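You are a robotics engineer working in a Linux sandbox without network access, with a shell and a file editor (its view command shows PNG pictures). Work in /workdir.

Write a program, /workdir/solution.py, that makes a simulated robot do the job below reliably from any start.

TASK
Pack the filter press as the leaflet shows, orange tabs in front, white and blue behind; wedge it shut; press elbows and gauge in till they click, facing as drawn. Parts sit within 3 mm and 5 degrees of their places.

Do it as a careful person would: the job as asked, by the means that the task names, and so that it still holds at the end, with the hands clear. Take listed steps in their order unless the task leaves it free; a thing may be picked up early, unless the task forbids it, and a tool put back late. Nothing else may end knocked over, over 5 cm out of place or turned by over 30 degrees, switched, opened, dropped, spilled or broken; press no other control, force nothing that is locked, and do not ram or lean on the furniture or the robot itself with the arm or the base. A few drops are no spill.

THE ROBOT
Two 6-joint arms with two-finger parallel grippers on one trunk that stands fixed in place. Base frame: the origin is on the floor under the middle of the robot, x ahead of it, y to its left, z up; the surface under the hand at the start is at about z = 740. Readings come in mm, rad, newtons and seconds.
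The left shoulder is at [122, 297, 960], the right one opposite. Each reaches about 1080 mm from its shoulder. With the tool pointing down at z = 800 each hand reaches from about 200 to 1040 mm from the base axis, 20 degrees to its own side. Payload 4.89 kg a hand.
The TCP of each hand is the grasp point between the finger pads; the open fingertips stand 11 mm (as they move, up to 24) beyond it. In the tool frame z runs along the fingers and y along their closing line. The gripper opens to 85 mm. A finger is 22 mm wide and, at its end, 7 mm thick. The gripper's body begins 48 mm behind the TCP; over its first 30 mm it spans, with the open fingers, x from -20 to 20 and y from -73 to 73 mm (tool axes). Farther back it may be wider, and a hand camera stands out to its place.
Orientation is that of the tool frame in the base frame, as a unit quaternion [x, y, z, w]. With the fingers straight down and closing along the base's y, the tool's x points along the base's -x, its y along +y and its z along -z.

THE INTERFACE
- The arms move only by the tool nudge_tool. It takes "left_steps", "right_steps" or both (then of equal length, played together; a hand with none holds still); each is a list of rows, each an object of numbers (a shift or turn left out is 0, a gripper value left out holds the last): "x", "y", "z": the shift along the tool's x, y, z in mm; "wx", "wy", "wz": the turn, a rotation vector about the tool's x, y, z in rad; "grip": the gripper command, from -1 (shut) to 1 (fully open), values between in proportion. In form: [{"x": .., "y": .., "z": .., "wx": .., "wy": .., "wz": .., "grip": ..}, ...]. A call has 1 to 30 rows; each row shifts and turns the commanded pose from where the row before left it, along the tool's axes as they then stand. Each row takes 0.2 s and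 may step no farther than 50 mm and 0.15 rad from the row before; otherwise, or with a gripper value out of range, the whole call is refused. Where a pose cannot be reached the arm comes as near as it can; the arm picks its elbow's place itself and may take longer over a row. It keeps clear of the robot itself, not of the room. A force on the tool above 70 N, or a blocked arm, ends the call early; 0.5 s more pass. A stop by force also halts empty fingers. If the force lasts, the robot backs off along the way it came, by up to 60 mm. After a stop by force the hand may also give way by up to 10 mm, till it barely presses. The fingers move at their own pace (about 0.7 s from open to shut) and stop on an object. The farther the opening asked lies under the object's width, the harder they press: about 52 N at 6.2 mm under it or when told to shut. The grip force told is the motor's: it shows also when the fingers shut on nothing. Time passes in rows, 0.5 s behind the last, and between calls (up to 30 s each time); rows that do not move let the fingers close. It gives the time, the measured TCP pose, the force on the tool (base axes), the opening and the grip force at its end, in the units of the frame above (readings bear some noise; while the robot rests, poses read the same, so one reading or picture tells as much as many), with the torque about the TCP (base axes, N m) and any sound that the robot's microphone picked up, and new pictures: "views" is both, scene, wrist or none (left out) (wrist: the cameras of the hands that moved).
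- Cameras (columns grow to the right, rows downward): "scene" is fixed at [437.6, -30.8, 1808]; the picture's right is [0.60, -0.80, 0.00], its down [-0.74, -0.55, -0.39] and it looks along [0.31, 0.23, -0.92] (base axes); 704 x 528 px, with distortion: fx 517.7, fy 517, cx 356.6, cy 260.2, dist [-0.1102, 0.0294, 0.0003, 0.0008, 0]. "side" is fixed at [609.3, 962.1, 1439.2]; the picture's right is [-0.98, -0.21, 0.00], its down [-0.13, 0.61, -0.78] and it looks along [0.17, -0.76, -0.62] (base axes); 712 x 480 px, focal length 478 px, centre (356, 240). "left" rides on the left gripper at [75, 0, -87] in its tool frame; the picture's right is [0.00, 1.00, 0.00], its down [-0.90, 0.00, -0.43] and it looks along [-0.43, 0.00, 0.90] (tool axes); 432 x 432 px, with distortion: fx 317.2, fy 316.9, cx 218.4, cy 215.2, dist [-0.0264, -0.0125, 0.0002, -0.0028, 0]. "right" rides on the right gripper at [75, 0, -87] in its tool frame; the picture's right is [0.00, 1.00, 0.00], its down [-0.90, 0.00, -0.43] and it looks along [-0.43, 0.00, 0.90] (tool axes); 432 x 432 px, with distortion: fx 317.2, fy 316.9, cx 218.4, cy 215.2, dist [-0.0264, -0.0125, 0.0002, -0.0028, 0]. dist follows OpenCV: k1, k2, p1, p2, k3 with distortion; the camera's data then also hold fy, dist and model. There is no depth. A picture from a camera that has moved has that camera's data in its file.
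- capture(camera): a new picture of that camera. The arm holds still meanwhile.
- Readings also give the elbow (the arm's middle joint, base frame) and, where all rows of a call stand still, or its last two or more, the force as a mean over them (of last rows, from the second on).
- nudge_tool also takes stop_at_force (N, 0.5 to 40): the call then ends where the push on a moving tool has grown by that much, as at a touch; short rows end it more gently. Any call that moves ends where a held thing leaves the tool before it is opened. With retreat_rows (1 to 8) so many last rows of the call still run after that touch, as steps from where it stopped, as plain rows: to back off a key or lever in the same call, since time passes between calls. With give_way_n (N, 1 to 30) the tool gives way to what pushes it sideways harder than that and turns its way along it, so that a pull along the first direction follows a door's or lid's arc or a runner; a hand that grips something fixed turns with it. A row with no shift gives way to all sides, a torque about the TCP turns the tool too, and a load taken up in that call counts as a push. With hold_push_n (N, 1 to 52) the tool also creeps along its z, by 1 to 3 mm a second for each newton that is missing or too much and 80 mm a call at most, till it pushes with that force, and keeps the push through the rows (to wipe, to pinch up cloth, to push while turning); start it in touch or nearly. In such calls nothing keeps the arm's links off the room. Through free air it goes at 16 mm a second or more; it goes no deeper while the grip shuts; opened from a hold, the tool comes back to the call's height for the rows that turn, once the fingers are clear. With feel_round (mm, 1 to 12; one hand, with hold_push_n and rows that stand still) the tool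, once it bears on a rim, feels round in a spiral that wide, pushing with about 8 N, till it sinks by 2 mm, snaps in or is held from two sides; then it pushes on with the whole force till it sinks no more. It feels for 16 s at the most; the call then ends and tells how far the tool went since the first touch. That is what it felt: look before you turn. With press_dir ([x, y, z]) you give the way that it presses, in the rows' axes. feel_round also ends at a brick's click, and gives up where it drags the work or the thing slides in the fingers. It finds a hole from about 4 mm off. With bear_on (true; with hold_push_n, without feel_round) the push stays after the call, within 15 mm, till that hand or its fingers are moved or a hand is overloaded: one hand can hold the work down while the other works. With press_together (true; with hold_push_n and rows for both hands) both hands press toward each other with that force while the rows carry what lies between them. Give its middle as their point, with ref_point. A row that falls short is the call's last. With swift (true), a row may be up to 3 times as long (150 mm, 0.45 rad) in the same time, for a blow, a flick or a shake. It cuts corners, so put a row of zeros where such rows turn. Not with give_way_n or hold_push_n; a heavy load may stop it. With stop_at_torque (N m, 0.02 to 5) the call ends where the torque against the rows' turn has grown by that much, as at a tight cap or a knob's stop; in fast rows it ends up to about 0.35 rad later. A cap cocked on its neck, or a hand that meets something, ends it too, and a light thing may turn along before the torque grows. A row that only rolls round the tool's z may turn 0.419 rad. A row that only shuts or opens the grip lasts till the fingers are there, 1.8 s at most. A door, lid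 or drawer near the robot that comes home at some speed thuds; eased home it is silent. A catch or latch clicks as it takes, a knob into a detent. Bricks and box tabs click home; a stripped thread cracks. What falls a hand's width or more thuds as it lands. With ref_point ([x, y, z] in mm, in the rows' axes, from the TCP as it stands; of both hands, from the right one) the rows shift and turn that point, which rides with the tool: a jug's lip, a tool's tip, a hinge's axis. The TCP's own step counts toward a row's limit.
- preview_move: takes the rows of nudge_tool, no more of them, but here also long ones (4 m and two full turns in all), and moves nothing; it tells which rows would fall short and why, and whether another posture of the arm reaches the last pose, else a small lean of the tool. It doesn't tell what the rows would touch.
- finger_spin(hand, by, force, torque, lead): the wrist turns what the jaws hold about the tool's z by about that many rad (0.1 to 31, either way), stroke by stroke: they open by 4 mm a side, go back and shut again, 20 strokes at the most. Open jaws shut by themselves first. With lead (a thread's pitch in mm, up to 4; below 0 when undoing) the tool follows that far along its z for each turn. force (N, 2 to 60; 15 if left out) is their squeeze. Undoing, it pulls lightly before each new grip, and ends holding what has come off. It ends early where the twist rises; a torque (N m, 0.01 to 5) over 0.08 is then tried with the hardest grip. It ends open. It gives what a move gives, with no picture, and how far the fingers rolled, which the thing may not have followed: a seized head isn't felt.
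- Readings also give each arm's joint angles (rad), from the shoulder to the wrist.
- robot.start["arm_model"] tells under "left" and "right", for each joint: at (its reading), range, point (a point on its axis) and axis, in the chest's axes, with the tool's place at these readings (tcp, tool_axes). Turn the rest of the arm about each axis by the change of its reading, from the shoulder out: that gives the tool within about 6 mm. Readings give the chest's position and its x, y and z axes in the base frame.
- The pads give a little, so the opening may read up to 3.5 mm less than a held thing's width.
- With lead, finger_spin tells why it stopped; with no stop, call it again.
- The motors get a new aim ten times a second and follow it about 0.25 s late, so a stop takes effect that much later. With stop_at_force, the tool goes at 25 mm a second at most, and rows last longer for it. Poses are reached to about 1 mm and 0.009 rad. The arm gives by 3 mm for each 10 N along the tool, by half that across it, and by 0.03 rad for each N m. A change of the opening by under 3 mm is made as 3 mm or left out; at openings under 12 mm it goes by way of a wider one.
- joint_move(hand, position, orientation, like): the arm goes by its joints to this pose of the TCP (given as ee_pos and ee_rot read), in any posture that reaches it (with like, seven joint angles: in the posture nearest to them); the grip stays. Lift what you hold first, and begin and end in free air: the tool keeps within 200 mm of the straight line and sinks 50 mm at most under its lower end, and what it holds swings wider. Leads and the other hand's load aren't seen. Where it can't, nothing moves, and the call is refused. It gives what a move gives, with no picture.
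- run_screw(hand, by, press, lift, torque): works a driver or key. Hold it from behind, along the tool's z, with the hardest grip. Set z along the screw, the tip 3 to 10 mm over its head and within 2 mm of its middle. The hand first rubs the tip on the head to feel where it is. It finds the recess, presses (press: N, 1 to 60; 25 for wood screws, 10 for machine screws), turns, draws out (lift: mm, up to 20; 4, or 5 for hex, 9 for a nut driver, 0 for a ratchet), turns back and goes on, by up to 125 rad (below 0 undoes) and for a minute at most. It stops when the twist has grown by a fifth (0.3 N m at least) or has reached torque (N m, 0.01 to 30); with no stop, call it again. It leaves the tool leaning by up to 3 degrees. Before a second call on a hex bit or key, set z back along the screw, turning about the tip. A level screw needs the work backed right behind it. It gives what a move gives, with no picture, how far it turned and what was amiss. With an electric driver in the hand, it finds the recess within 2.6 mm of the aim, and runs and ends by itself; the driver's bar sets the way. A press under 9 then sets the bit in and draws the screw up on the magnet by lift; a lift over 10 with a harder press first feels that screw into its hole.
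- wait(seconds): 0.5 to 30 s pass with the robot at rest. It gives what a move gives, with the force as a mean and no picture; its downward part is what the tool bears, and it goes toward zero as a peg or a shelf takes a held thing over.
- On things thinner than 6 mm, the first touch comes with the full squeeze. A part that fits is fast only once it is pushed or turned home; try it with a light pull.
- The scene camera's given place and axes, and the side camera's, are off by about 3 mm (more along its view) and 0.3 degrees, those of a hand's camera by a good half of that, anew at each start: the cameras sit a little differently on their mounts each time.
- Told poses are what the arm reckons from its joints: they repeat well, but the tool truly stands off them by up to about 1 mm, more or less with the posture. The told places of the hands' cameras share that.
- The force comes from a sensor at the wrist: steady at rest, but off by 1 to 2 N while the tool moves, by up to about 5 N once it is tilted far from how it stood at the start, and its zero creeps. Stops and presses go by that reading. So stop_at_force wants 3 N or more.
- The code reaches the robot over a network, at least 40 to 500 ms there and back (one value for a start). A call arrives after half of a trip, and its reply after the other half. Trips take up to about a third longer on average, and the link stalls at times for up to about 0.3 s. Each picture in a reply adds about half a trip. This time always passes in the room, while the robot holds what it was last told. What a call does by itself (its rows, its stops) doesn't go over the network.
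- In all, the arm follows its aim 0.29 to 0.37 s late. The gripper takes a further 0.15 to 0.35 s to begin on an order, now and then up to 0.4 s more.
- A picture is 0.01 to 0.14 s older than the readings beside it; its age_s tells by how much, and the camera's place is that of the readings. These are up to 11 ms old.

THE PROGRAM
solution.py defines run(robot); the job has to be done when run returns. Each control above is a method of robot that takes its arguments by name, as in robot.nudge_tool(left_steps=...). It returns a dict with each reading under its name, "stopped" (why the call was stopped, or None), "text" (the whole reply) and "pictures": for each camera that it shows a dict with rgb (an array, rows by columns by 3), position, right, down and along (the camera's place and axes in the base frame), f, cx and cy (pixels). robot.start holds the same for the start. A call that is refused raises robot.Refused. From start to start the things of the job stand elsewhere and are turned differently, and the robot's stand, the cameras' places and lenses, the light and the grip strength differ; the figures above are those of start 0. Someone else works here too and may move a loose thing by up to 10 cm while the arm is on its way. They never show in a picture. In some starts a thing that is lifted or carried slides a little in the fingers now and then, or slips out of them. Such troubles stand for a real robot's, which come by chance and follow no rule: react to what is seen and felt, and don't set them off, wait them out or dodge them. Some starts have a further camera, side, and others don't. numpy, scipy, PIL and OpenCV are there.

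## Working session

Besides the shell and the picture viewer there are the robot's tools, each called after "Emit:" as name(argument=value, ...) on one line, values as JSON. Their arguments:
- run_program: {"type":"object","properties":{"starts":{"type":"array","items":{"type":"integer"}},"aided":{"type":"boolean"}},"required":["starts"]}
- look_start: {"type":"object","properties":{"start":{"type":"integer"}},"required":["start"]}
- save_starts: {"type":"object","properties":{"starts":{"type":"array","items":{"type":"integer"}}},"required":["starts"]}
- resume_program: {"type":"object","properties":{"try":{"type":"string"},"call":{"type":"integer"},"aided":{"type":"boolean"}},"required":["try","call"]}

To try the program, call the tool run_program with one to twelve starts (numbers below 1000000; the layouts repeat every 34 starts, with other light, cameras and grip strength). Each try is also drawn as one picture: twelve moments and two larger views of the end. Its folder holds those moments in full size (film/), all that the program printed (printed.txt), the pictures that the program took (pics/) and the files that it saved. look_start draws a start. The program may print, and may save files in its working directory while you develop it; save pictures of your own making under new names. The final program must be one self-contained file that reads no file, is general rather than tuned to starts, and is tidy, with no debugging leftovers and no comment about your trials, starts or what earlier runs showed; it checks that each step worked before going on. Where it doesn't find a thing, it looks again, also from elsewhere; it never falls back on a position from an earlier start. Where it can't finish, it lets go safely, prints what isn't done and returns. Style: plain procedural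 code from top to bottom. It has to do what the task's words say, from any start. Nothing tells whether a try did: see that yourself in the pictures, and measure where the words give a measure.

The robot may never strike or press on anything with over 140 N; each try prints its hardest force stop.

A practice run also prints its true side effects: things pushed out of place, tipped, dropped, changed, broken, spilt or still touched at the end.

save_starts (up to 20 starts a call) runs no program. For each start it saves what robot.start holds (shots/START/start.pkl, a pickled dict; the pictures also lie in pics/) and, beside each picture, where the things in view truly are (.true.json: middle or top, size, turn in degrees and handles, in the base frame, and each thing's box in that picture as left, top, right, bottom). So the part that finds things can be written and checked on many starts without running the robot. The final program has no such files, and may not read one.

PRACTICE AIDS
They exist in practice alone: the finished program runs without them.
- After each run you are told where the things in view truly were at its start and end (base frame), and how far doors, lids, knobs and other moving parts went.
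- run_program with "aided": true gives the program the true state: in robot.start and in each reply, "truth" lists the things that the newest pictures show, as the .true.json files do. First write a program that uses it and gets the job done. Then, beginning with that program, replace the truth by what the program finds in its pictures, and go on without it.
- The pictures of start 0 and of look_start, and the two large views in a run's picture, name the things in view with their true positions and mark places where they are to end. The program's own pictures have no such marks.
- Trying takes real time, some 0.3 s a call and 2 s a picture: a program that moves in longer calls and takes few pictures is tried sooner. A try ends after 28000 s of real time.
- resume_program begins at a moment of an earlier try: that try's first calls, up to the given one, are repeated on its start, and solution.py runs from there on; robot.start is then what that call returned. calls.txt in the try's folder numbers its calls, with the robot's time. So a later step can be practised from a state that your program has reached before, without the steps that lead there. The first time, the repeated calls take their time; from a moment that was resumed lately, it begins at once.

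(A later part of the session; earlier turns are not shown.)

```bash
cd /workdir; sed -n 28,62p src/p2_vision.py; cat src/p3_motion.py
```

```text
def tints(rgb):
    red, green, blue = np.moveaxis(rgb, -1, 0)
    return (red - green) / (red + green + 15), (green - blue) / (green + blue + 15)


def wood_gain(rgb):
    """The gain for each channel that gives the table its usual colour."""
    pixels = cv2.blur(rgb, (5, 5))[::4, ::4].reshape(-1, 3).astype(float)
    tint = np.column_stack(tints(pixels))
    centre = np.array(TINTS["wood"][:2])
    for reach in (0.13, 0.08, 0.05, 0.04):
        wooden = (norm(tint - centre, axis=1) < reach) & (pixels.mean(1) > 50)
        if wooden.mean() < 0.03:
            return None
        centre = np.median(tint[wooden], axis=0)
    return np.array([185, 145, 85]) / np.percentile(pixels[wooden], 65, axis=0)


def make_view(picture, gain, hands=(), slack=0.0001):
    """A picture with its camera, the colour of each pixel, the hands that may hide something in it,
    and the angle (rad) by which the camera may be off."""
    rgb = cv2.GaussianBlur((picture["rgb"] * gain).astype(np.float32), (0, 0), 0.7)
    burnt = picture["rgb"].min(2) > 240
    rgb[burnt] = rgb[burnt].mean(1, keepdims=True)
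    redness, yellowness = tints(rgb)
    light = rgb.mean(2)
    match = {name: np.exp(-((redness - a) ** 2 + (yellowness - b) ** 2 / 2) / (2 * width ** 2))
             for name, (a, b, width) in TINTS.items()}
    total = sum(match.values()) + 0.02
    channels = [sum((match[name] * np.clip(np.minimum(light - dark, bright - light) / 20 + 0.5, 0, 1)
                     for name, dark, bright in parts), 0 * total) / total for parts in COLOURS.values()]
    colours = np.pad(np.stack(channels, -1)[1:-1, 1:-1], ((1, 1), (1, 1), (0, 0)))
    return dict(pose=pointing(picture["along"], picture["down"], picture["position"]), colours=colours,
                focal=np.array([picture["f"], picture.get("fy", picture["f"])]), centre=(picture["cx"], picture["cy"]),
                dist=picture.get("dist", np.zeros(5)), size=np.array(rgb.shape[1::-1]), hands=list(hands), slack=slack,
# ---------------------------------------------------------------- arms

def read_arm(start, hand):
    """The six turning joints of an arm and its tool in the base frame, as they stand at the start."""
    model = start["arm_model"][hand]
    chest = pointing(start["chest axes"][2], start["chest axes"][1], start["chest position"])
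    real = norm(model["axis"], axis=1) > 0.5
    return dict(at=np.array(model["at"])[real], limits=np.array(model["range"])[real],
                axes=unit(np.array(model["axis"])[real] @ chest[:3, :3].T), points=carry(chest, model["point"])[real],
                tool=chest @ pointing(model["tool_axes"][2], model["tool_axes"][1], model["tcp"]))


def angle_about(axis, a, b):
    return np.arctan2((np.cross(a, b) * axis).sum(-1), (a * b).sum(-1) - (a * axis).sum(-1) * (b * axis).sum(-1))


def spun(axis, angles):
    return Rotation.from_rotvec(np.outer(angles, axis))


def solve_arm(hand, poses):
    """For poses of the tool: the joint angles, whether the arm gets there, and the middles of its joints."""
    arm = state["arms"][hand]
    axes, points = arm["axes"], arm["points"]
    side = axes[1]
    motion = np.asarray(poses) @ inv(arm["tool"])
    home = points[5] + axes[5] * ((points[4] - points[5]) @ axes[5])
    wrist = motion[:, :3, :3] @ home + motion[:, :3, 3] - points[0]
    offset = (home - points[0]) @ side
    radial = np.sqrt(np.maximum((wrist[:, :2] ** 2).sum(1) - offset ** 2, 0))
    outward = unit((home - points[0] - offset * side) * (1, 1, 0))
    pan = angle_about(axes[0], np.outer(radial, outward) + offset * side, wrist)
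    back = spun(axes[0], -pan)
    last = back.apply(motion[:, :3, :3] @ axes[5])
    link = unit(np.cross(side, last)) * np.sign(np.cross(side, axes[5]) @ axes[4])
    corner = back.apply(wrist) + points[0] - link * ((home - points[4]) @ axes[4])
    upper, fore, span = (v - np.multiply.outer(v @ side, side) for v in
                         (points[2] - points[1], points[4] - points[2], corner - points[1]))
    cosine = ((span ** 2).sum(1) - upper @ upper - fore @ fore) / (2 * norm(upper) * norm(fore))
    bend = np.arccos(cosine.clip(-1, 1)) - angle_about(side, upper, fore)
    lift = angle_about(side, upper + spun(side, bend).apply(fore), span)
    pitch = angle_about(side, axes[4], link)
    joints = arm["at"] + np.column_stack([
        pan, lift, bend * np.sign(axes[2] @ side), (pitch - lift - bend) * np.sign(axes[3] @ side),
        angle_about(link, spun(side, pitch).apply(axes[5]), last),
        angle_about(last, link, back.apply(motion[:, :3, :3] @ axes[4]))])
    centre = arm["limits"].mean(1)
    joints = (joints - centre + np.pi) % (2 * np.pi) - np.pi + centre
    reached = (abs(joints - centre) < np.ptp(arm["limits"], axis=1) / 2 - 0.06).all(1)
    reached &= (cosine < np.cos(0.22)) & (radial > 230) & (abs(last @ side) < 0.95)
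    elbow = points[1] + spun(side, lift).apply(points[2] - points[1])
    forearm = corner + side * ((points[3] - points[4]) @ side)
    middles = [points[1] + 0 * elbow, points[1] + spun(side, lift).apply(upper), elbow, forearm, corner]
    middles = [back.inv().apply(spot - points[0]) for spot in middles] + [wrist]
    return joints, reached, np.stack(middles, 1) + points[0]


def arm_balls(middles):
    """Balls of ARM_RADIUS that cover the arm's links."""
    shares = [(0, 1, 0.4), (0, 1, 0.7), (0, 1, 1), *((2, 3, share) for share in np.linspace(0, 1, 6)),
              (3, 4, 0.5), (3, 4, 1), (4, 5, 1)]
    return np.stack([middles[:, a] * (1 - share) + middles[:, b] * share for a, b, share in shares], 1)


def gaps(points, radii, things):
    """How far each ball stays from the things and the table; more than 20 is not told."""
    result = np.minimum(points[:, 2] - state["table"] - radii, 20)
    low, high = (points - radii[:, None]).min(0), (points + radii[:, None]).max(0)
    for thing in things:
        shape, doubt = thing["shape"], thing.get("doubt", 0)
        centre = middle(thing)
        if norm(centre - centre.clip(low, high)) < norm(shape["high"] - shape["low"]) / 2 + doubt + 20:
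            local = carry(inv(thing["pose"]), points)
            near = np.flatnonzero(np.maximum(shape["low"] - local, local - shape["high"]).max(1) < radii + doubt + 20)
            if len(near):
                result[near] = np.minimum(result[near], depth(shape, local[near]) - radii[near] - doubt)
    return result


def clearance(hand, poses, width, things, load=None, other_arm=None):
    """For each pose of the tool: how far hand, arm and load stay from the things; far below 0 out of reach."""
    poses = np.asarray(poses)
    _, reached, middles = solve_arm(hand, poses)
    if not reached.all():
        return np.where(reached, 20.0, -999.0)
    local = gripper(None, width)["shape"]["hull"]
    radii = np.clip(-0.08 * local[:, 2], 0, 8)
    if load is not None:
        local, radii = np.vstack([local, load]), np.r_[radii, np.zeros(len(load))]
    balls = arm_balls(middles)
    points = np.concatenate([local @ poses[:, :3, :3].transpose(0, 2, 1) + poses[:, None, :3, 3], balls], 1)
    radii = np.tile(np.r_[radii, np.full(balls.shape[1], ARM_RADIUS)], len(poses))
    points = points.reshape(-1, 3)
    result = gaps(points, radii, things)
    if other_arm is not None:
        theirs = arm_balls(solve_arm(OTHER[hand], [other_arm])[2])[0]
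        result = np.minimum(result, cdist(points, theirs).min(1) - radii - ARM_RADIUS)
    return result.reshape(len(poses), -1).min(1)


def free_leg(hand, start, goal):
    """Poses on the straight line from start to goal, turning as the joints would, so that none runs out."""
    arm = state["arms"][hand]
    ends = solve_arm(hand, [start, goal])[0] - arm["at"]

    def sample(count):
        shares = np.linspace(0, 1, count + 1)
        turned = Rotation.identity()
        for axis, (first, last) in zip(arm["axes"], ends.T):
            turned = turned * spun(axis, first + (last - first) * shares)
        poses = np.tile(start, (count + 1, 1, 1))
        poses[:, :3, :3] = turned.as_matrix() @ arm["tool"][:3, :3]
        poses[:, :3, 3] += np.outer(shares, (goal - start)[:3, 3])
        return poses

    rough = sample(12)
    most = np.degrees(norm(rotation_vector(inv(rough[:-1]) @ rough[1:]), axis=1).max())
    return [*sample(int(max(apart(start, goal)[0] / 21, 12 * most / 3.8)) + 1)[1:-1], goal]


def surroundings(hand):
    """What a hand has to keep clear of now."""
    held = [state["held"][hand][0]] if state["held"][hand] else []
    return others(*held) + [gripper(state["tool"][OTHER[hand]], state["width"][OTHER[hand]])]


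def route(hand, goal, width):
    """A free way for the tool from where it is to the goal, if need be one that is tight near its ends; or None."""
    start, things = state["aim"][hand], surroundings(hand)
    load = state["held"][hand] and carry(state["held"][hand][1], state["held"][hand][0]["shape"]["hull"])
    base = state["arms"][hand]["points"][0]

    def room(poses):
        return np.minimum.reduce([clearance(hand, poses, opening, things, load, state["tool"][OTHER[hand]])
                                  for opening in {width, state["width"][hand]}])

    def raised(pose, height, inward):
        return shift(unit((base - pose[:3, 3]) * (1, 1, 0)) * inward + Z * max(0, height - pose[2, 3])) @ pose

    def margin(path, most, growth):
        ends = (min(at_end, most + 2) - 2 + growth * norm(path[:, :3, 3] - end[:3, 3], axis=1)
                for at_end, end in ((at_start, start), (at_goal, goal)))
        return np.minimum(np.minimum(*ends), 10)

    at_start, at_goal, tight = room([start])[0], room([goal])[0], None
    if at_goal < 0:
        return None
    ways = [[]] + [[raised(start, state["table"] + height, inward * a), raised(goal, state["table"] + height, inward * b)]
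                   for inward in (0, 70, 160) for height in (200, 270, 340, 420)
                   for a, b in ([(1, 1), (0, 1), (1, 0)] if inward else [(0, 0)])]
    ways[5:5] = [[start @ BACK, *way, goal @ BACK] for way in ways[1:4]]
    upright = shift(unit((goal[:3, 3] + start[:3, 3]) / 2 * (1, 1, 0)) * 560 + Z * (state["table"] + 330))
    ways += [[way[0], upright @ turn(Z, yaw) @ turn(Y, 180), way[1]]
             for way in ways[1:5] + ways[8:14] for yaw in (0, 90, -90)]
    for stops in ways:
        if stops and not solve_arm(hand, stops)[1].all():
            continue
        stops = [start, *stops, goal]
        path = np.array([pose for a, b in zip(stops, stops[1:]) for pose in free_leg(hand, a, b)])
        joints, reached, _ = solve_arm(hand, path)
        reached[:2] |= at_start < -900
        if not reached.all() or abs(np.diff(joints, axis=0)).max(initial=0) > 0.45:
            continue
        left = room(path)
        if (left >= margin(path, 10, 0.1)).all():
            return list(path[(len(path) - 1) % 2::2])
        if tight is None and (left >= margin(path, 2, 0.04)).all():
            tight = list(path)
    return tight


# ---------------------------------------------------------------- moving

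def note(reply):
    """Take in the readings of a reply."""
    state["views"] = {}
    for hand in HANDS:
        tool = shift(reply[hand + "_ee_pos"])
        tool[:3, :3] = Rotation.from_quat(reply[hand + "_ee_rot"]).as_matrix()
        state["tool"][hand], state["width"][hand] = tool, round(reply[hand + "_width"])
        if state["held"][hand]:
            part, in_hand = state["held"][hand]
            part["pose"] = tool @ in_hand
    return reply


def hold(hand, part):
    state["held"][hand] = part, inv(state["tool"][hand]) @ part["pose"]


def holder(part):
    return next((hand for hand in HANDS if state["held"][hand] and state["held"][hand][0] is part), None)


def lose(part, why):
    """Forget where a part is."""
    if holder(part):
        state["held"][holder(part)] = None
    part.update(last=middle(part), pose=None, on=None)
    raise Mishap(f"the {part['kind']} {why}")


def send(hand, path, width=None, **options):
    """Move the tool through the poses. Returns why it stopped, or None."""
    for first in range(0, len(path), 30):
        poses = [state["aim"][hand], *path[first:first + 30]]
        moves = [inv(a) @ b for a, b in zip(poses, poses[1:])]
        rows = [dict(zip(("x", "y", "z", "wx", "wy", "wz"), map(float, [*move[:3, 3], *rotation_vector(move)]))) for move in moves]
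        if width is not None and first == 0:
            rows[0]["grip"] = float(np.clip(width / 42.5 - 1, -1, 1))
        try:
            reply = note(state["robot"].nudge_tool(**{hand + "_steps": rows}, **options))
        except state["robot"].Refused as refusal:
            raise Trouble(f"a move was refused: {refusal}")
        state["clicks"] += "snap" in reply["text"] or "click" in reply["text"]
        tool, stopped = state["tool"][hand], reply["stopped"]
        distance, degrees = apart(poses[-1], tool)
        if stopped and "row's line" in stopped:
            line = [pose for a, b in zip(poses, poses[1:]) for pose in [a, *steps(a, b, 0.3)]]
            state["aim"][hand] = min(line, key=lambda pose: sum(apart(pose, tool)))
        elif stopped or "hold_push_n" in options:
            state["aim"][hand] = tool
        elif norm(reply[hand + "_ft_force"]) > 4.5 and distance < 25 or distance < 1.4 and degrees < 0.8:
            state["aim"][hand] = poses[-1]
        else:
            state["aim"][hand] = tool
            stopped = "the arm fell short" if distance > 12 or degrees > 6 else None
        for who, load in state["held"].items():
            if load and (state["width"][who] < 5 or who == hand and "left the tool" in (stopped or "")):
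                lose(load[0], "slipped out of the fingers")
        if stopped:
            return stopped
    return None


def set_width(hand, width):
    send(hand, [state["aim"][hand]], width)


def slide(hand, goal, force=None, length=20.0):
    """Go straight to the goal, with a force at most. Returns why it stopped, or None."""
    if force:
        return send(hand, steps(state["aim"][hand], goal, min(length, 5), 3), stop_at_force=force)
    return send(hand, steps(state["aim"][hand], goal, length) + [goal])


def follow(hand, path, width=None):
    """Go along a free way. Returns whether the hand got to its end."""
    state["parked"][hand] = False
    stopped = send(hand, path + path[-1:] * 2, width)
    if stopped and stopped != "the arm fell short":
        raise Mishap(f"the {hand} arm was stopped: {stopped}")
    return not stopped


def travel(hand, goal, width=None):
    """Go to the goal through free air; the other arm makes room if it has to."""
    other = OTHER[hand]
    for _ in range(3):
        path = route(hand, goal, state["width"][hand] if width is None else width)
        if path and follow(hand, path, width):
            return
        if not state["parked"][other] and not state["held"][other]:
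            park(other)
        elif not path:
            break
    raise NoWay(f"there is no free way for the {hand} hand")


def park(hand):
    """Put an arm high up at its own side, out of the other's way and out of the scene camera's sight."""
    if state["parked"][hand]:
        return
    side = 1 if hand == "left" else -1
    base = state["arms"][hand]["points"][0] * (1, 1, 0) + Z * (state["table"] + 370)
    options = [shift(base) @ turn(Z, side * swing) @ shift((reach, 0, 0)) @ turn(Z, yaw) @ turn(Y, 180)
               for swing, reach in ((50, 340), (25, 350), (0, 380)) for yaw in (0, 90, -90)]
    joints, reached, _ = solve_arm(hand, [state["aim"][hand], *options])
    for index in np.argsort(abs(joints[1:, 5] - joints[0, 5]) + 4 * (np.arange(len(options)) // 3)):
        path = reached[1 + index] and route(hand, options[index], state["width"][hand])
        if path and follow(hand, path):
            state["parked"][hand] = True
            return
    raise NoWay(f"the {hand} arm cannot be parked")


def park_free_hands():
    for hand in (*HANDS, "left"):
        if not state["held"][hand]:
            with contextlib.suppress(NoWay):
                park(hand)
```

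```bash
cd /workdir; cat src/p4_looking.py
```

```text
# ---------------------------------------------------------------- looking

CELL = 5.0
CELLS = np.stack(np.meshgrid(np.arange(-200, 1500, CELL), np.arange(-1400, 1400, CELL), [0.0]), -1)[:, :, 0]
# What betrays a thing from afar: colour, height and size of its blot, and how far its middle may be from that.
BLOTS = {"stand": ("green", 60, 60, 160), "full frame rack": ("orange", 90, 50, 80),
         "full plate rack": ("blue", 90, 60, 90), "leaflet": ("white", 130, 70, 160), "bar": ("grey", 17, 18, 90),
         "red elbow": ("red", 10, 8, 20), "blue elbow": ("blue", 10, 8, 20), "gauge": ("black", 16, 12, 26)}
BLOTS.update({kind: (colour.replace("pale", "white"), 14, 22, 48) for kind, (colour, _, _) in PLATES.items()})
ROUGH, SURE = 0.36, 0.55


def calibrate(hand, shot):
    """Find how the hand's camera truly sits, from the edges of the open finger pads."""
    view = make_view(shot, np.ones(3))
    view["pose"] = inv(state["tool"][hand]) @ view["pose"]
    results = []
    for offset in grid(4, 2, (X, Y, Z)):
        pads = new_thing("pad edges", shift(offset))
        fit([pads], [view], (3, 3, 3, 0.01, 0.01, 0.01), view["pose"], (5, 4, 3, 2, 1.5))
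        results.append((edge_share([pads], [view]), inv(pads["pose"]) @ view["pose"]))
    score, mount = ranked(results)[-1]
    if score > state["lens"][hand]["score"]:
        state["lens"][hand] = dict(view, score=score, pose=mount)


def photograph(camera):
    """What a camera sees, with the arms as they stand."""
    if camera in state["views"]:
        return state["views"][camera]
    shot = state["robot"].capture(camera=camera)["pictures"][camera]
    gains = state["gains"].setdefault(camera, [])
    gain = wood_gain(shot["rgb"])
    if gain is not None:
        gains.append(gain)
    hands = [gripper(state["tool"][hand], state["width"][hand]) for hand in HANDS]
    view = make_view(shot, np.median(gains, axis=0) if gains else np.ones(3), hands, 0.003)
    if camera in HANDS:
        if state["width"][camera] >= 85 and state["lens"][camera]["score"] < 0.95:
            calibrate(camera, shot)
        view["pose"] = state["tool"][camera] @ state["lens"][camera]["pose"]
    state["views"][camera] = view
    return view


def look(points, distance, group=(), unlike=()):
    """Take a picture with a free hand, from where it sees most of the points and unlike the views given."""
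    target, options = (points.min(0) + points.max(0)) / 2, []
    points = points[::len(points) // 60 + 1]
    busy = [gripper(state["tool"][hand], state["width"][hand]) for hand in HANDS if state["held"][hand]]
    for hand in HANDS:
        if state["held"][hand]:
            continue
        lens = state["lens"][hand]
        aim = carry(lens["pose"], distance * unit(np.array([0, -0.2, 1])))
        sideways = np.cross(unit((target - state["arms"][hand]["points"][0]) * (1, 1, 0)), Z)
        leans = [turn(sideways, lean) for lean in (0, 18, 36, 50, -18)]
        leans += [turn(turn(Z, swing)[:3, :3] @ sideways, lean) for swing in (60, -60) for lean in (30, 50) if busy]
        tools = [lean @ turn(Z, yaw) @ turn(Y, 180) for lean in leans for yaw in range(0, 360, 30)]
        tools = [shift(target - carry(tool, aim)) @ tool for tool in tools]
        joints, reached, _ = solve_arm(hand, [state["aim"][hand], *tools])
        for index in np.flatnonzero(reached[1:] & (joints[1:, 2] > 0.3)):
            tool = tools[index]
            view = dict(lens, pose=tool @ lens["pose"], hands=[gripper(tool, 85), *busy])
            ray = unit(target - view["pose"][:3, 3])
            cost = 1 + ray[2] - (2 + 2 * len(busy)) * in_sight(view, points, list(group)).mean()
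            cost += sum(4 * max(0, ray @ unit(target - other["pose"][:3, 3]) - 0.75) for other in unlike)
            options.append((cost + 0.02 * abs(joints[1 + index] - joints[0]).sum(), hand, tool))
    for _, hand, tool in ranked(options):
        if clearance(hand, [tool], 85, others() + busy, None, busy[0]["pose"] if busy else None)[0] > 12:
            with contextlib.suppress(NoWay):
                travel(hand, tool, 85)
                return photograph(hand)
    raise NoWay("no camera gets a close view")


def more_views(part, views, count):
    """These views of a part and further ones from other sides, up to so many, as far as the hands can get them."""
    with contextlib.suppress(NoWay):
        while len(views) < count:
            views = [*views, look(carry(part["pose"], part["shape"]["hull"]), 150 + size_of(part), [part], views)]
    return views


def top_points(group):
    skin, _ = gather(group, "skin", "skin_colour")
    return skin[skin[:, 1, 2] > 0.5, 0]


def map_table(view):
    """Which cells belong to the table: the convex hull of the largest wooden patch."""
    wood = colour_at(view, project(view, CELLS + Z * state["table"]), CHANNELS.index("wood")) > 0.5
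    patches = cv2.morphologyEx(wood.astype(np.uint8), cv2.MORPH_OPEN, np.ones((5, 5), np.uint8))
    count, labels, sizes, _ = cv2.connectedComponentsWithStats(cv2.dilate(patches, np.ones((9, 9), np.uint8)))
    if count < 2:
        return None
    largest = patches * (labels == 1 + sizes[1:, cv2.CC_STAT_AREA].argmax())
    return cv2.fillConvexPoly(np.zeros_like(patches), cv2.convexHull(cv2.findNonZero(largest)), 1) > 0


def blots(view, kind, anywhere=False):
    """The likeliest spots for a thing, by its colour where no other thing explains that: on bare table, or anywhere."""
    colour, height, size, _ = BLOTS[kind]
    eye, points = view["pose"][:3, 3], CELLS + Z * (state["table"] + height)
    match = colour_at(view, project(view, points), CHANNELS.index(colour)) * state["top"]
    match[match < 0.2] = 0
    share, behind = first_hit(eye, points[match > 0], others() + view["hands"], 2 + 0.004 * (eye[2] - state["table"]))
    own = {tint for tint, _, _ in COLOURS[colour]}
    unlike = np.array([bool(parts) and own.isdisjoint(tint for tint, _, _ in parts) for parts in COLOURS.values()])
    match[match > 0] *= (share == 1) | (anywhere & unlike[behind])
    density = cv2.GaussianBlur(match, (0, 0), size / CELL)
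    if size < 25:
        density -= cv2.GaussianBlur(match, (0, 0), 2.5 * size / CELL)
    spots = []
    while len(spots) < 3 and density.max() > 0.04:
        point = points.reshape(-1, 3)[density.argmax()]
        density[norm(points - point, axis=2) < 3 * size] = 0
        spots.append(eye + (point - eye) * first_hit(eye, point[None], others() if anywhere else [])[0] - Z * height)
    return spots


def rests(kind):
    """The poses in which a thing may rest on the table, with its middle over the origin."""
    if kind in PLATES:
        poses = [shift(Z * PLATES[kind][1] / 2) @ turn(Y, 90 * side) for side in (1, -1)]
    elif kind.endswith("elbow"):
        poses = [shift(Z * 8.4) @ turn(X, 90 * side) @ turn(Z, 8.5 * side) for side in (1, -1)]
    elif kind == "gauge":
        poses = [shift(Z * 8.6) @ turn(X, 90 * side) for side in (1, -1)]
    else:
        poses = [np.eye(4)]
    return [shift(-carry(pose, shape_of(kind)["middle"]) * (1, 1, 0)) @ pose for pose in poses]


def seek(thing, views, spot, reach):
    """Find a thing that rests near a spot on the table, however it is turned. Returns the agreement."""
    small = reach < 60
    yaws = range(0, 180 if thing["kind"].endswith(("rack", "bar")) else 360, 15 if small else 6)
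    thing["pose"] = np.eye(4)
    poses = [shift(spot) @ turn(Z, yaw) @ rest for rest in rests(thing["kind"]) for yaw in yaws]
    if thing["kind"] == "leaflet":
        poses = [pose for pose in poses if pose[:2, 1] @ unit(spot[:2]) > 0.5]
    return hunt([thing], views, poses, grid(reach, reach / (8 if small else 13)), LYING if small else STANDING, tries=5)


def overviews():
    """Views of the table: of the fixed cameras first, then of the hands, beginning where those saw nothing."""
    want = np.ones(CELLS.shape[:2], np.float32)
    for camera in ("scene", "side"):
        if camera in state["robot"].start["pictures"]:
            park_free_hands()
            view = photograph(camera)
            if state["top"] is None:
                state["top"] = map_table(view)
                if state["top"] is None:
                    raise Trouble("the table is not found")
            yield view
            if camera == "scene":
                want[state["top"]] -= 0.9 * in_sight(view, CELLS[state["top"]] + Z * (state["table"] + 8), [])
    want *= state["top"] & (np.minimum(*(norm((CELLS - arm["points"][0])[..., :2], axis=2) for arm in state["arms"].values())) < 1050)
    for thing in others():
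        local = carry(inv(thing["pose"]), CELLS + Z * state["table"])[..., :2]
        want[((local > thing["shape"]["low"][:2] - 10) & (local < thing["shape"]["high"][:2] + 10)).all(2)] *= 0.1
    for _ in range(10):
        spot = CELLS.reshape(-1, 3)[cv2.GaussianBlur(want, (0, 0), 70 / CELL).argmax()]
        distance = norm(CELLS - spot, axis=2)
        near = (distance < 170) & (want >= 0.5 * want[distance < 170].max())
        want[distance < 70] *= 0.2
        try:
            view = look(CELLS[near] + Z * (state["table"] + 8), 400)
        except NoWay:
            want[near] = 0
            continue
        yield view
        want[want > 0] *= 1 - 0.97 * in_sight(view, CELLS[want > 0] + Z * (state["table"] + 8), [])


def spot_in(view, thing):
    """The poses in which a view shows a thing well enough, best first."""
    found = []
    for spot in blots(view, thing["kind"]):
        found.append((seek(thing, [view], spot, BLOTS[thing["kind"]][3]), thing["pose"]))
        thing["pose"] = None
        if found[-1][0] > SURE + 0.15:
            break
    return [pose for score, pose in ranked(found)[::-1] if score > ROUGH]


def with_riders(thing):
    """A stand or rack and all that sits in it."""
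    return [thing] + [rider for rider in others(thing) if rider["on"] is thing]


def swings(axes, angles):
    return [axes @ turn(Z, angle) @ inv(axes) for angle in angles]


def track(group, views, freedom, reach, axes=None, motions=(np.eye(4),)):
    """Correct the pose of things that are about where they are thought to be. Returns the agreement."""
    poses = [thing["pose"] for thing in group]
    axes = shift(middle(group[0])) if axes is None else axes
    fit(group, views, freedom, axes)
    score, fitted = agreement(group, views), [thing["pose"] for thing in group]
    if score < 0.8:
        put(group, poses)
        wide = hunt(group, views, motions, grid(reach, reach / 5, axes[:3, :2].T), freedom, axes, 2 + len(motions) // 10)
        if wide > score + 0.04:
            return wide
        put(group, fitted)
    return score


def hanging_axes(plate):
    return plate["pose"] @ shift((0, 0, 90))


def track_plate(plate, views):
    """Correct the pose of a hanging plate and see which side its tab is on."""
    results, before = [], plate["pose"]
    for yaw in (0, 180) if PLATES[plate["kind"]][2] else (0,):
        plate["pose"] = before @ turn(Z, yaw)
        results.append((track([plate], views, HANGING, 10, hanging_axes(plate)) - yaw / 9000, plate["pose"]))
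    score, plate["pose"] = ranked(results)[-1]
    return score


def unpack_rack(rack, views):
    """Tell the plates of a full rack apart, and how they hang."""
    kind = rack["kind"][5:]
    poses = [rack["pose"] @ shift((x, 0, 0)) for x in rack_slots(kind)]
    lug = [(x, y, 95) for x in (-3, 0, 3) for y in range(-48, 49, 4)]
    match = [{name: sum(colour_at(view, project(view, carry(pose, lug)), CHANNELS.index(PLATES[name][0])).mean()
                        for view in views) for name in RACKS[kind]} for pose in poses]
    order = max(set(itertools.permutations(RACKS[kind])), key=lambda names: sum(map(dict.get, match, names)))
    plates = [dict(new_thing(name, pose), on=rack) for name, pose in zip(order, poses)]
    rack.update(kind=kind, shape=shape_of(kind))
    world.extend(plates)
    for plate in plates * 2:
        track_plate(plate, views)
    usual = sum(plate["pose"][:3, 0] for plate in plates if PLATES[plate["kind"]][2])
    for plate in plates:
        if not PLATES[plate["kind"]][2] and plate["pose"][:3, 0] @ usual < 0:
            plate["pose"] = plate["pose"] @ turn(Z, 180)


def inspect(thing):
    """Look at a roughly found thing from close by and correct its pose. Returns whether it is truly there."""
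    group, kind = with_riders(thing), thing["kind"]
    size = size_of(thing)
    if kind == "leaflet":
        return True
    views = [look(top_points(group), 175 + 0.38 * size, group)]
    if size < 170:
        score = seek(thing, views, middle(thing) * (1, 1, 0) + Z * state["table"], 24)
    else:
        motions = swings(shift(middle(thing)), (0, -4, 4) + (180,) * (kind == "stand"))
        score = hunt(group, views, motions, grid(20, 4), STANDING, tries=2)
    if score < SURE - 0.1:
        return False
    if kind != "bar":
        views.append(look(top_points(group), 175 + 0.38 * size, group, views))
        fit(group, views, LYING if size < 170 else (10, 10, 4, 0.1, 0.1, 5))
    if agreement(group, views) < SURE:
        return False
    if kind == "stand" and abs(thing["pose"][2, 3] - state["table"]) > 3.5:
        state["table"] = thing["pose"][2, 3]
    if size > 170:
        thing["pose"][2, 3] = state["table"]
        fit(group, views, SETTLED)
    if kind.startswith("full"):
        unpack_rack(thing, views)
    thing["doubt"] = 0
    return True


def find(things):
    """Look for things all over the table, until they are all found or no view is left."""
    for view in overviews():
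        guesses = []
        for thing in things:
            if thing["pose"] is None:
                guesses.append((thing, spot_in(view, thing)))
                thing.update(pose=next(iter(guesses[-1][1]), None), doubt=15)
        for thing, poses in guesses:
            for thing["pose"] in poses:
                with contextlib.suppress(NoWay):
                    if inspect(thing):
                        break
            else:
                thing["pose"] = None
        if all(thing["pose"] is not None for thing in things):
            return


def locate(part, spot, reach):
    """Look from several sides whether a part lies near a spot, on the table or on other things."""
    region, views = spot + grid(reach, reach / 3), []
    for _ in range(2):
        views.append(look(region, 200 + 1.2 * reach, unlike=views))
    if rummage(part, views, spot + Z * 10, reach) < ROUGH:
        return False
    views = more_views(part, [], 3) or views
    rough, score = part["pose"], track([part], views, FREE, 6)
    fitted = part["pose"]
    if score < 0.8:
        better = rummage(part, views, carry(rough, part["shape"]["middle"]), size_of(part) / 4)
        score, part["pose"] = ranked([(score + 0.02, fitted), (better, part["pose"])])[-1]
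    return score > SURE


def find_part(part):
    """Look for a lost part: first where it was last, then wherever a view shows its colour."""
    first = [(np.minimum(part["last"], (np.inf, np.inf, state["table"] + 50)), 110)] if "last" in part else []
    later = ((spot, 15 + size_of(part) / 2) for view in overviews() for spot in blots(view, part["kind"], True))
    tried = []
    for spot, reach in itertools.chain(first, later):
        if all(norm(spot - other) > 30 for other in tried):
            tried.append(spot)
            with contextlib.suppress(Trouble):
                if locate(part, spot, reach):
                    part["doubt"] = 0
                    return
            part["pose"] = None
    raise Trouble(f"the {part['kind']} is not found")


def fixtures():
    return [thing for thing in others() if thing["kind"] in ("stand", "bar", *RACKS)]


def take_stock():
    """See where the stand, the racks and the bar are now, and how the plates hang in the stand."""
    for thing in fixtures():
        group, score = with_riders(thing), 0
        poses = [member["pose"] for member in group]
        with contextlib.suppress(NoWay):
            for reach, angles in ((120, range(-48, 49, 6)), (20, (0, -4, 4))):
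                before = thing["pose"]
                view = look(top_points(group), 175 + 0.38 * size_of(thing), group)
                fit(group, [view], STANDING)
                score, fitted = agreement(group, [view]), [member["pose"] for member in group]
                wide = hunt(group, [view], swings(shift(middle(thing)), angles), grid(reach, reach / 12), STANDING)
                if wide < score + 0.08:
                    put(group, fitted)
                score = max(score, wide)
                if sum(apart(before, thing["pose"])) < 10:
                    break
        if score < ROUGH:
            put(group, poses)
        elif thing["kind"] == "stand":
            for plate in group[1:]:
                before = plate["pose"]
                if plate["kind"] in PLATES and track([plate], [view], HANGING, 25, hanging_axes(plate)) < SURE:
                    plate["pose"] = before


def refresh(view):
    """Correct the poses of the stand, the racks and the bar, as far as a close view shows them."""
    for thing in fixtures():
        group = with_riders(thing)
        if in_sight(view, top_points(group), group).mean() > 0.15:
            poses, motions = [member["pose"] for member in group], swings(shift(middle(thing)), (0, -3, 3))
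            if track(group, [view], SETTLED, 10, None, motions) < 0.25:
                put(group, poses)
                if not state["stocked"]:
                    raise Mishap(f"the {thing['kind']} is not where it was")


def aligned(view):
    """The same view, with its camera's place corrected so that the stand in it is where it is thought to be."""
    group = with_riders(state["stand"])
    poses = [thing["pose"] for thing in group]
    fit(group, [view], (2, 2, 2, 0.1, 0.1, 0.2))
    correction = poses[0] @ inv(group[0]["pose"])
    put(group, poses)
    return dict(view, pose=correction @ view["pose"], hands=[dict(hand, pose=correction @ hand["pose"]) for hand in view["hands"]])
```

```bash
cd /workdir; cat src/p5_planning.py
```

```text
# ---------------------------------------------------------------- planning

def grip_sites(kind):
    """Where a part can be taken: point, closing line, way in, width, tilts, depths, side steps, cost, fit to seat it."""
    tilts = range(-45, 46, 15)
    if kind in PLATES:
        return [((0, PLATES[kind][2], 107), Y, -Z, 18, range(-90, 91, 10), (8, 5, 2), (0, 4, 8), 0, True),
                *(((0, 0, 55), Y, side * X, 70, range(-75, 76, 15), (5, 2), (0,), 0.5, False) for side in (1, -1)),
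                *(((0, y, 86), X, -Z, PLATES[kind][1], range(-120, 121, 15), (12, 4), (0,), 1.5, False) for y in (-30, 30))]
    rolled = [turn(Z, roll + side)[:3, :3] for roll in (0, 8.5, -8.5, 20, -20) for side in (0, 180)]
    sites = [((0, 0, 3), roll @ X, roll @ Y, 17, tilts, (6.5, 4.5, 3), (0, 3, 6), 0, False) for roll in rolled]
    if kind == "gauge":
        rims = [turn(Y, swing)[:3, :3] @ roll for swing in (0, 30, -30, 55, -55) for roll in rolled[:2]]
        return sites + [((0, 0, 35), Y, -Z, 16.4, tilts, (6, 0), (0,), 0, True),
                        *(((0, 0, 35), rim @ X, rim @ Y, 43.4, tilts, (6, 3), (0, 5), 1, False) for rim in rims)]
    return sites + [((0, 0, 20), Y, -Z, 16.8, tilts, (8, 6, 4), (0,), 0, True),
                    *(((0, 0, 9), Z, roll @ Y, 35.3, tilts, (6, 3), (0, 5), 1, False) for roll in rolled[:6])]


@functools.cache
def grasps_of(kind):
    """All ways to hold a part: the tool's pose in the part's frame, with width, opening and cost."""
    shape, grasps = shape_of(kind), []
    for point, closing, inward, width, tilts, depths, asides, cost, seats in grip_sites(kind):
        fingers = gripper(None, width + 4)["shape"]["hull"]
        fingers = fingers[fingers[:, 2] > -65]
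        for tilt, deep, aside in itertools.product(tilts, depths, {side * step for step in asides for side in (1, -1)}):
            pose = pointing(inward, closing, point) @ turn(Y, tilt) @ shift((aside, 0, deep - fingertip(width)))
            if depth(shape, carry(pose, fingers)).min() > 0.8:
                price = cost + 0.25 * (depths[0] - deep) + 0.07 * abs(aside)
                grasps += [dict(pose=pose @ turn(Z, flip), width=width, opening=min(85, width + spare), seats=seats,
                                cost=price + (13 - spare) * 0.15) for flip in (0, 180) for spare in (13, 7)]
    return grasps


def rise_of(kind):
    """How far a part is lifted, and from how high it is let down."""
    return 110 if kind in PLATES else 45


def reachable(hand, kind, pose, grasps, slack=1.0):
    """Those grasps that a hand reaches with the part in this pose, each with its cost there."""
    tools = pose @ np.array([grasp["pose"] for grasp in grasps])
    lean = np.degrees(np.arccos(np.clip(-tools[:, 2, 2], -1, 1)))
    tips = np.array([[(x, y * (grasp["width"] / 2 + 7), fingertip(grasp["width"]), 1) for x in (-8, 8) for y in (-1, 1)]
                     for grasp in grasps])
    keep = np.flatnonzero((lean < 62) & ((tips * tools[:, None, 2]).sum(2).min(1) > state["table"] + 1))
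    if len(keep) == 0:
        return []
    tools = tools[keep]
    joints, reached, _ = zip(*(solve_arm(hand, poses) for poses in (tools, tools @ BACK, shift(Z * rise_of(kind)) @ tools)))
    bend = np.min(joints, axis=0)[:, 2]
    reached = np.all(reached, axis=0) & (bend > 0.22 + 0.14 * slack)
    stretch = np.clip(0.7 - bend, 0, 1) + np.clip(abs(joints[0][:, 5]) - 2.6, 0, 1)
    costs = (lean[keep] / 28) ** 2 + 2 * stretch + 0.08 * abs(joints[0][:, 5])
    return [(grasps[i]["cost"] + cost, grasps[i]) for i, cost, fine in zip(keep, costs, reached) if fine]


def has_room(hand, part, pose, grasp, slack=1.0):
    """Whether the hand can come, close, lift, lower, open and leave with the part in this pose."""
    tool, things = pose @ grasp["pose"], others(part)
    lifted = [shift(Z * share * rise_of(part["kind"])) @ tool for share in (0, 0.3, 1)]
    backed = [tool @ shift(BACK[:3, 3] * share) for share in (0, 0.25, 0.6, 1)]
    return (clearance(hand, backed, grasp["opening"], things).min() > slack
            and clearance(hand, lifted, grasp["width"], things).min() > slack)


def seating_grasps(hand, part, goal):
    """The best few grasps with which a hand can seat a part."""
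    options = reachable(hand, part["kind"], goal, [grasp for grasp in grasps_of(part["kind"]) if grasp["seats"]])
    options = (option for option in ranked(options) if has_room(hand, part, goal, option[1]))
    return list(itertools.islice(options, 24))


def can_place(hand, part, pose, grasp, slack):
    return bool(reachable(hand, part["kind"], pose, [grasp], slack)) and has_room(hand, part, pose, grasp, slack)


def hands_fit(giver, taker, slack=1.5):
    """Whether one hand can take a part from the other with these grasps, and the other can leave."""
    if not -0.7 < giver["pose"][:3, 2] @ taker["pose"][:3, 2] < 0.7:
        return False
    for still, moving in ((giver, taker), (taker, giver)):
        hull = gripper(None, moving["opening"])["shape"]["hull"]
        for share in (0, 0.3, 0.65):
            points = carry(inv(still["pose"]) @ moving["pose"] @ shift(BACK[:3, 3] * share), hull)
            if (depth(gripper(None, still["width"])["shape"], points) - np.clip(-0.08 * hull[:, 2], 0, 8)).min() < slack:
                return False
    return True


def free_spots(part):
    """Spots of bare table, best first: far from things, farther from the table's edges, near both arms and the stand."""
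    bare = state["top"].copy()
    for thing in others(part):
        local = carry(inv(thing["pose"]), CELLS + Z * middle(thing)[2])
        bare &= ((local < thing["shape"]["low"]) | (local > thing["shape"]["high"])).any(2)
    room, inland = (cv2.distanceTransform(cells.astype(np.uint8), cv2.DIST_L2, 5) * CELL for cells in (bare, state["top"]))
    far = np.maximum(*(norm((CELLS - arm["points"][0])[..., :2], axis=2) for arm in state["arms"].values()))
    detour = norm((CELLS - carry(state["stand"]["pose"], SEATS[-1][1]))[..., :2], axis=2)
    merit = np.minimum(room, 70) + 0.6 * np.minimum(inland, 180) - 0.3 * np.maximum(far - 760, 0) - 0.15 * detour
    merit[room < 35] = -np.inf
    spots = []
    while len(spots) < 14 and np.isfinite(merit.max()):
        spots.append(CELLS.reshape(-1, 3)[merit.argmax()] + Z * state["table"])
        merit[norm((CELLS - spots[-1])[..., :2], axis=2) < 60] = -np.inf
    return spots[state["detours"] % 8:] + spots[:state["detours"] % 8]


def meeting_pose(hand, part, giver, taker):
    """A pose of the part, best low over bare table, in which this hand can give it to the other; or None."""
    ours, theirs = giver["pose"][:3, 2], taker["pose"][:3, 2]
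    upright = inv(pointing(-unit(ours + theirs), unit(ours - theirs), part["shape"]["middle"]))
    across = unit((state["arms"][OTHER[hand]]["points"][0] - state["arms"][hand]["points"][0]) * (1, 1, 0))
    spots = free_spots(part) + [middle(state["stand"]) * (1, 1, 0) + Z * state["table"]]
    leans = [(abs(yaw) + abs(lean), turn(Z, yaw) @ pointing(Z, across, (0, 0, 0)) @ turn(Y, lean) @ upright)
             for yaw in (0, 20, -20, 40, -40) for lean in (0, 20, -20, 40, -40)]
    options = [(index * 10 + cost + height / 2, shift(spot + Z * height) @ pose)
               for index, spot in enumerate(spots) for height in (80, 120, 160, 200, 260) for cost, pose in leans]
    poses = np.array([pose for _, pose in ranked(options)])
    for who, grasp in ((hand, giver), (OTHER[hand], taker)):
        for back in (np.eye(4), BACK):
            if len(poses):
                joints, reached, _ = solve_arm(who, poses @ grasp["pose"] @ back)
                poses = poses[reached & (joints[:, 2] > 0.55) & (abs(joints[:, 5]) < 2.75)]
    things, load = others(part), carry(inv(giver["pose"]), part["shape"]["hull"])
    for pose in poses[:300]:
        ours, theirs = pose @ giver["pose"], pose @ taker["pose"]
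        if (clearance(hand, [ours, ours @ BACK], 40, things, load, theirs).min() > 15
                and clearance(OTHER[hand], [theirs, theirs @ BACK], 40, things, None, ours).min() > 15):
            return pose
    return None


def taking_grasps(giver, options, slacks=(2.5,)):
    """Those of the grasps, each with its cost, that go with the giver's."""
    return (option for slack in slacks for option in options if hands_fit(giver, option[1], slack))


def picks(parts):
    """All ways to pick up one of the parts, best first."""
    options = [(cost, hand, part, grasp) for part in parts for hand in HANDS
               for cost, grasp in reachable(hand, part["kind"], part["pose"], grasps_of(part["kind"]))]
    return ranked(options)


def pick_to_seat(parts, goal):
    """Hand, part and grasp of the best pick that leads to the seat, at once or through the other hand; or None."""
    options, plans = picks(parts), []
    for cost, hand, part, grasp in options:
        if plans and cost > ranked(plans)[0][0] - 0.1:
            break
        if grasp["seats"]:
            there = reachable(hand, part["kind"], goal, [grasp])
            if there and has_room(hand, part, part["pose"], grasp) and has_room(hand, part, goal, grasp):
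                plans.append((cost + there[0][0] - grasp["cost"], hand, part, grasp))
    if not plans:
        seating = {hand: seating_grasps(OTHER[hand], parts[0], goal) for hand in HANDS}
        for cost, hand, part, grasp in options:
            if not seating[hand] or plans and cost + seating[hand][0][0] > ranked(plans)[0][0]:
                continue
            taker = has_room(hand, part, part["pose"], grasp) and next(taking_grasps(grasp, seating[hand]), None)
            if taker and (not plans or cost + taker[0] < plans[-1][0]) and meeting_pose(hand, part, grasp, taker[1]) is not None:
                plans.append((cost + taker[0], hand, part, grasp))
    return ranked(plans)[0][1:] if plans else None


def resting_places(hand, part, grasps, slack):
    """Where the hand can put the part down, best first: a rack or None for bare table, the pose, and one of the grasps."""
    slots = [(rack, [rack["pose"] @ shift((x, 0, 0)) @ turn(Z, yaw) for yaw in (0, 180)])
             for rack in others() if rack["kind"] in RACKS and part["kind"] in PLATES for x in rack_slots(rack["kind"])]
    spots = [(None, [shift(spot) @ turn(Z, yaw) @ rest for rest in rests(part["kind"]) for yaw in range(0, 360, 30)])
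             for spot in free_spots(part)]
    for rack, poses in slots + spots:
        options = [(ranked(reachable(hand, part["kind"], shift(Z * 2) @ pose, grasps, slack)), pose) for pose in poses]
        for _, there, pose in ranked((there[0][0], there, pose) for there, pose in options if there)[:4]:
            hull = carry(pose, part["shape"]["hull"]) + Z * 12
            if gaps(hull, np.zeros(len(hull)), others(part, rack)).min() > 8:
                fitting = (grasp for _, grasp in there[:40] if has_room(hand, part, shift(Z * 2) @ pose, grasp, slack))
                yield from ((rack, pose, grasp) for grasp in itertools.islice(fitting, 1))


def best_rest(hand, part, grasps, goal, slack):
    """The first resting place from which the part can go on to its seat; or None."""
    for rack, pose, grasp in itertools.islice(resting_places(hand, part, grasps, slack), 30):
        now, part["pose"] = part["pose"], pose
        onward = pick_to_seat([part], goal)
        part["pose"] = now
        if onward:
            return rack, pose, grasp
    return None


def pick_to_rest(parts, goal):
    """Hand, part and grasp of a pick that leads to a better resting place, else of the best pick; or None."""
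    options = [(hand, part, grasp) for _, hand, part, grasp in picks(parts) if has_room(hand, part, part["pose"], grasp)]
    for hand in dict.fromkeys(option[0] for option in options):
        part = next(part for who, part, _ in options if who == hand)
        rest = best_rest(hand, part, [grasp for who, one, grasp in options if who == hand and one is part], goal, 1.5)
        if rest:
            return hand, part, rest[2]
    return options[0] if options else None
```

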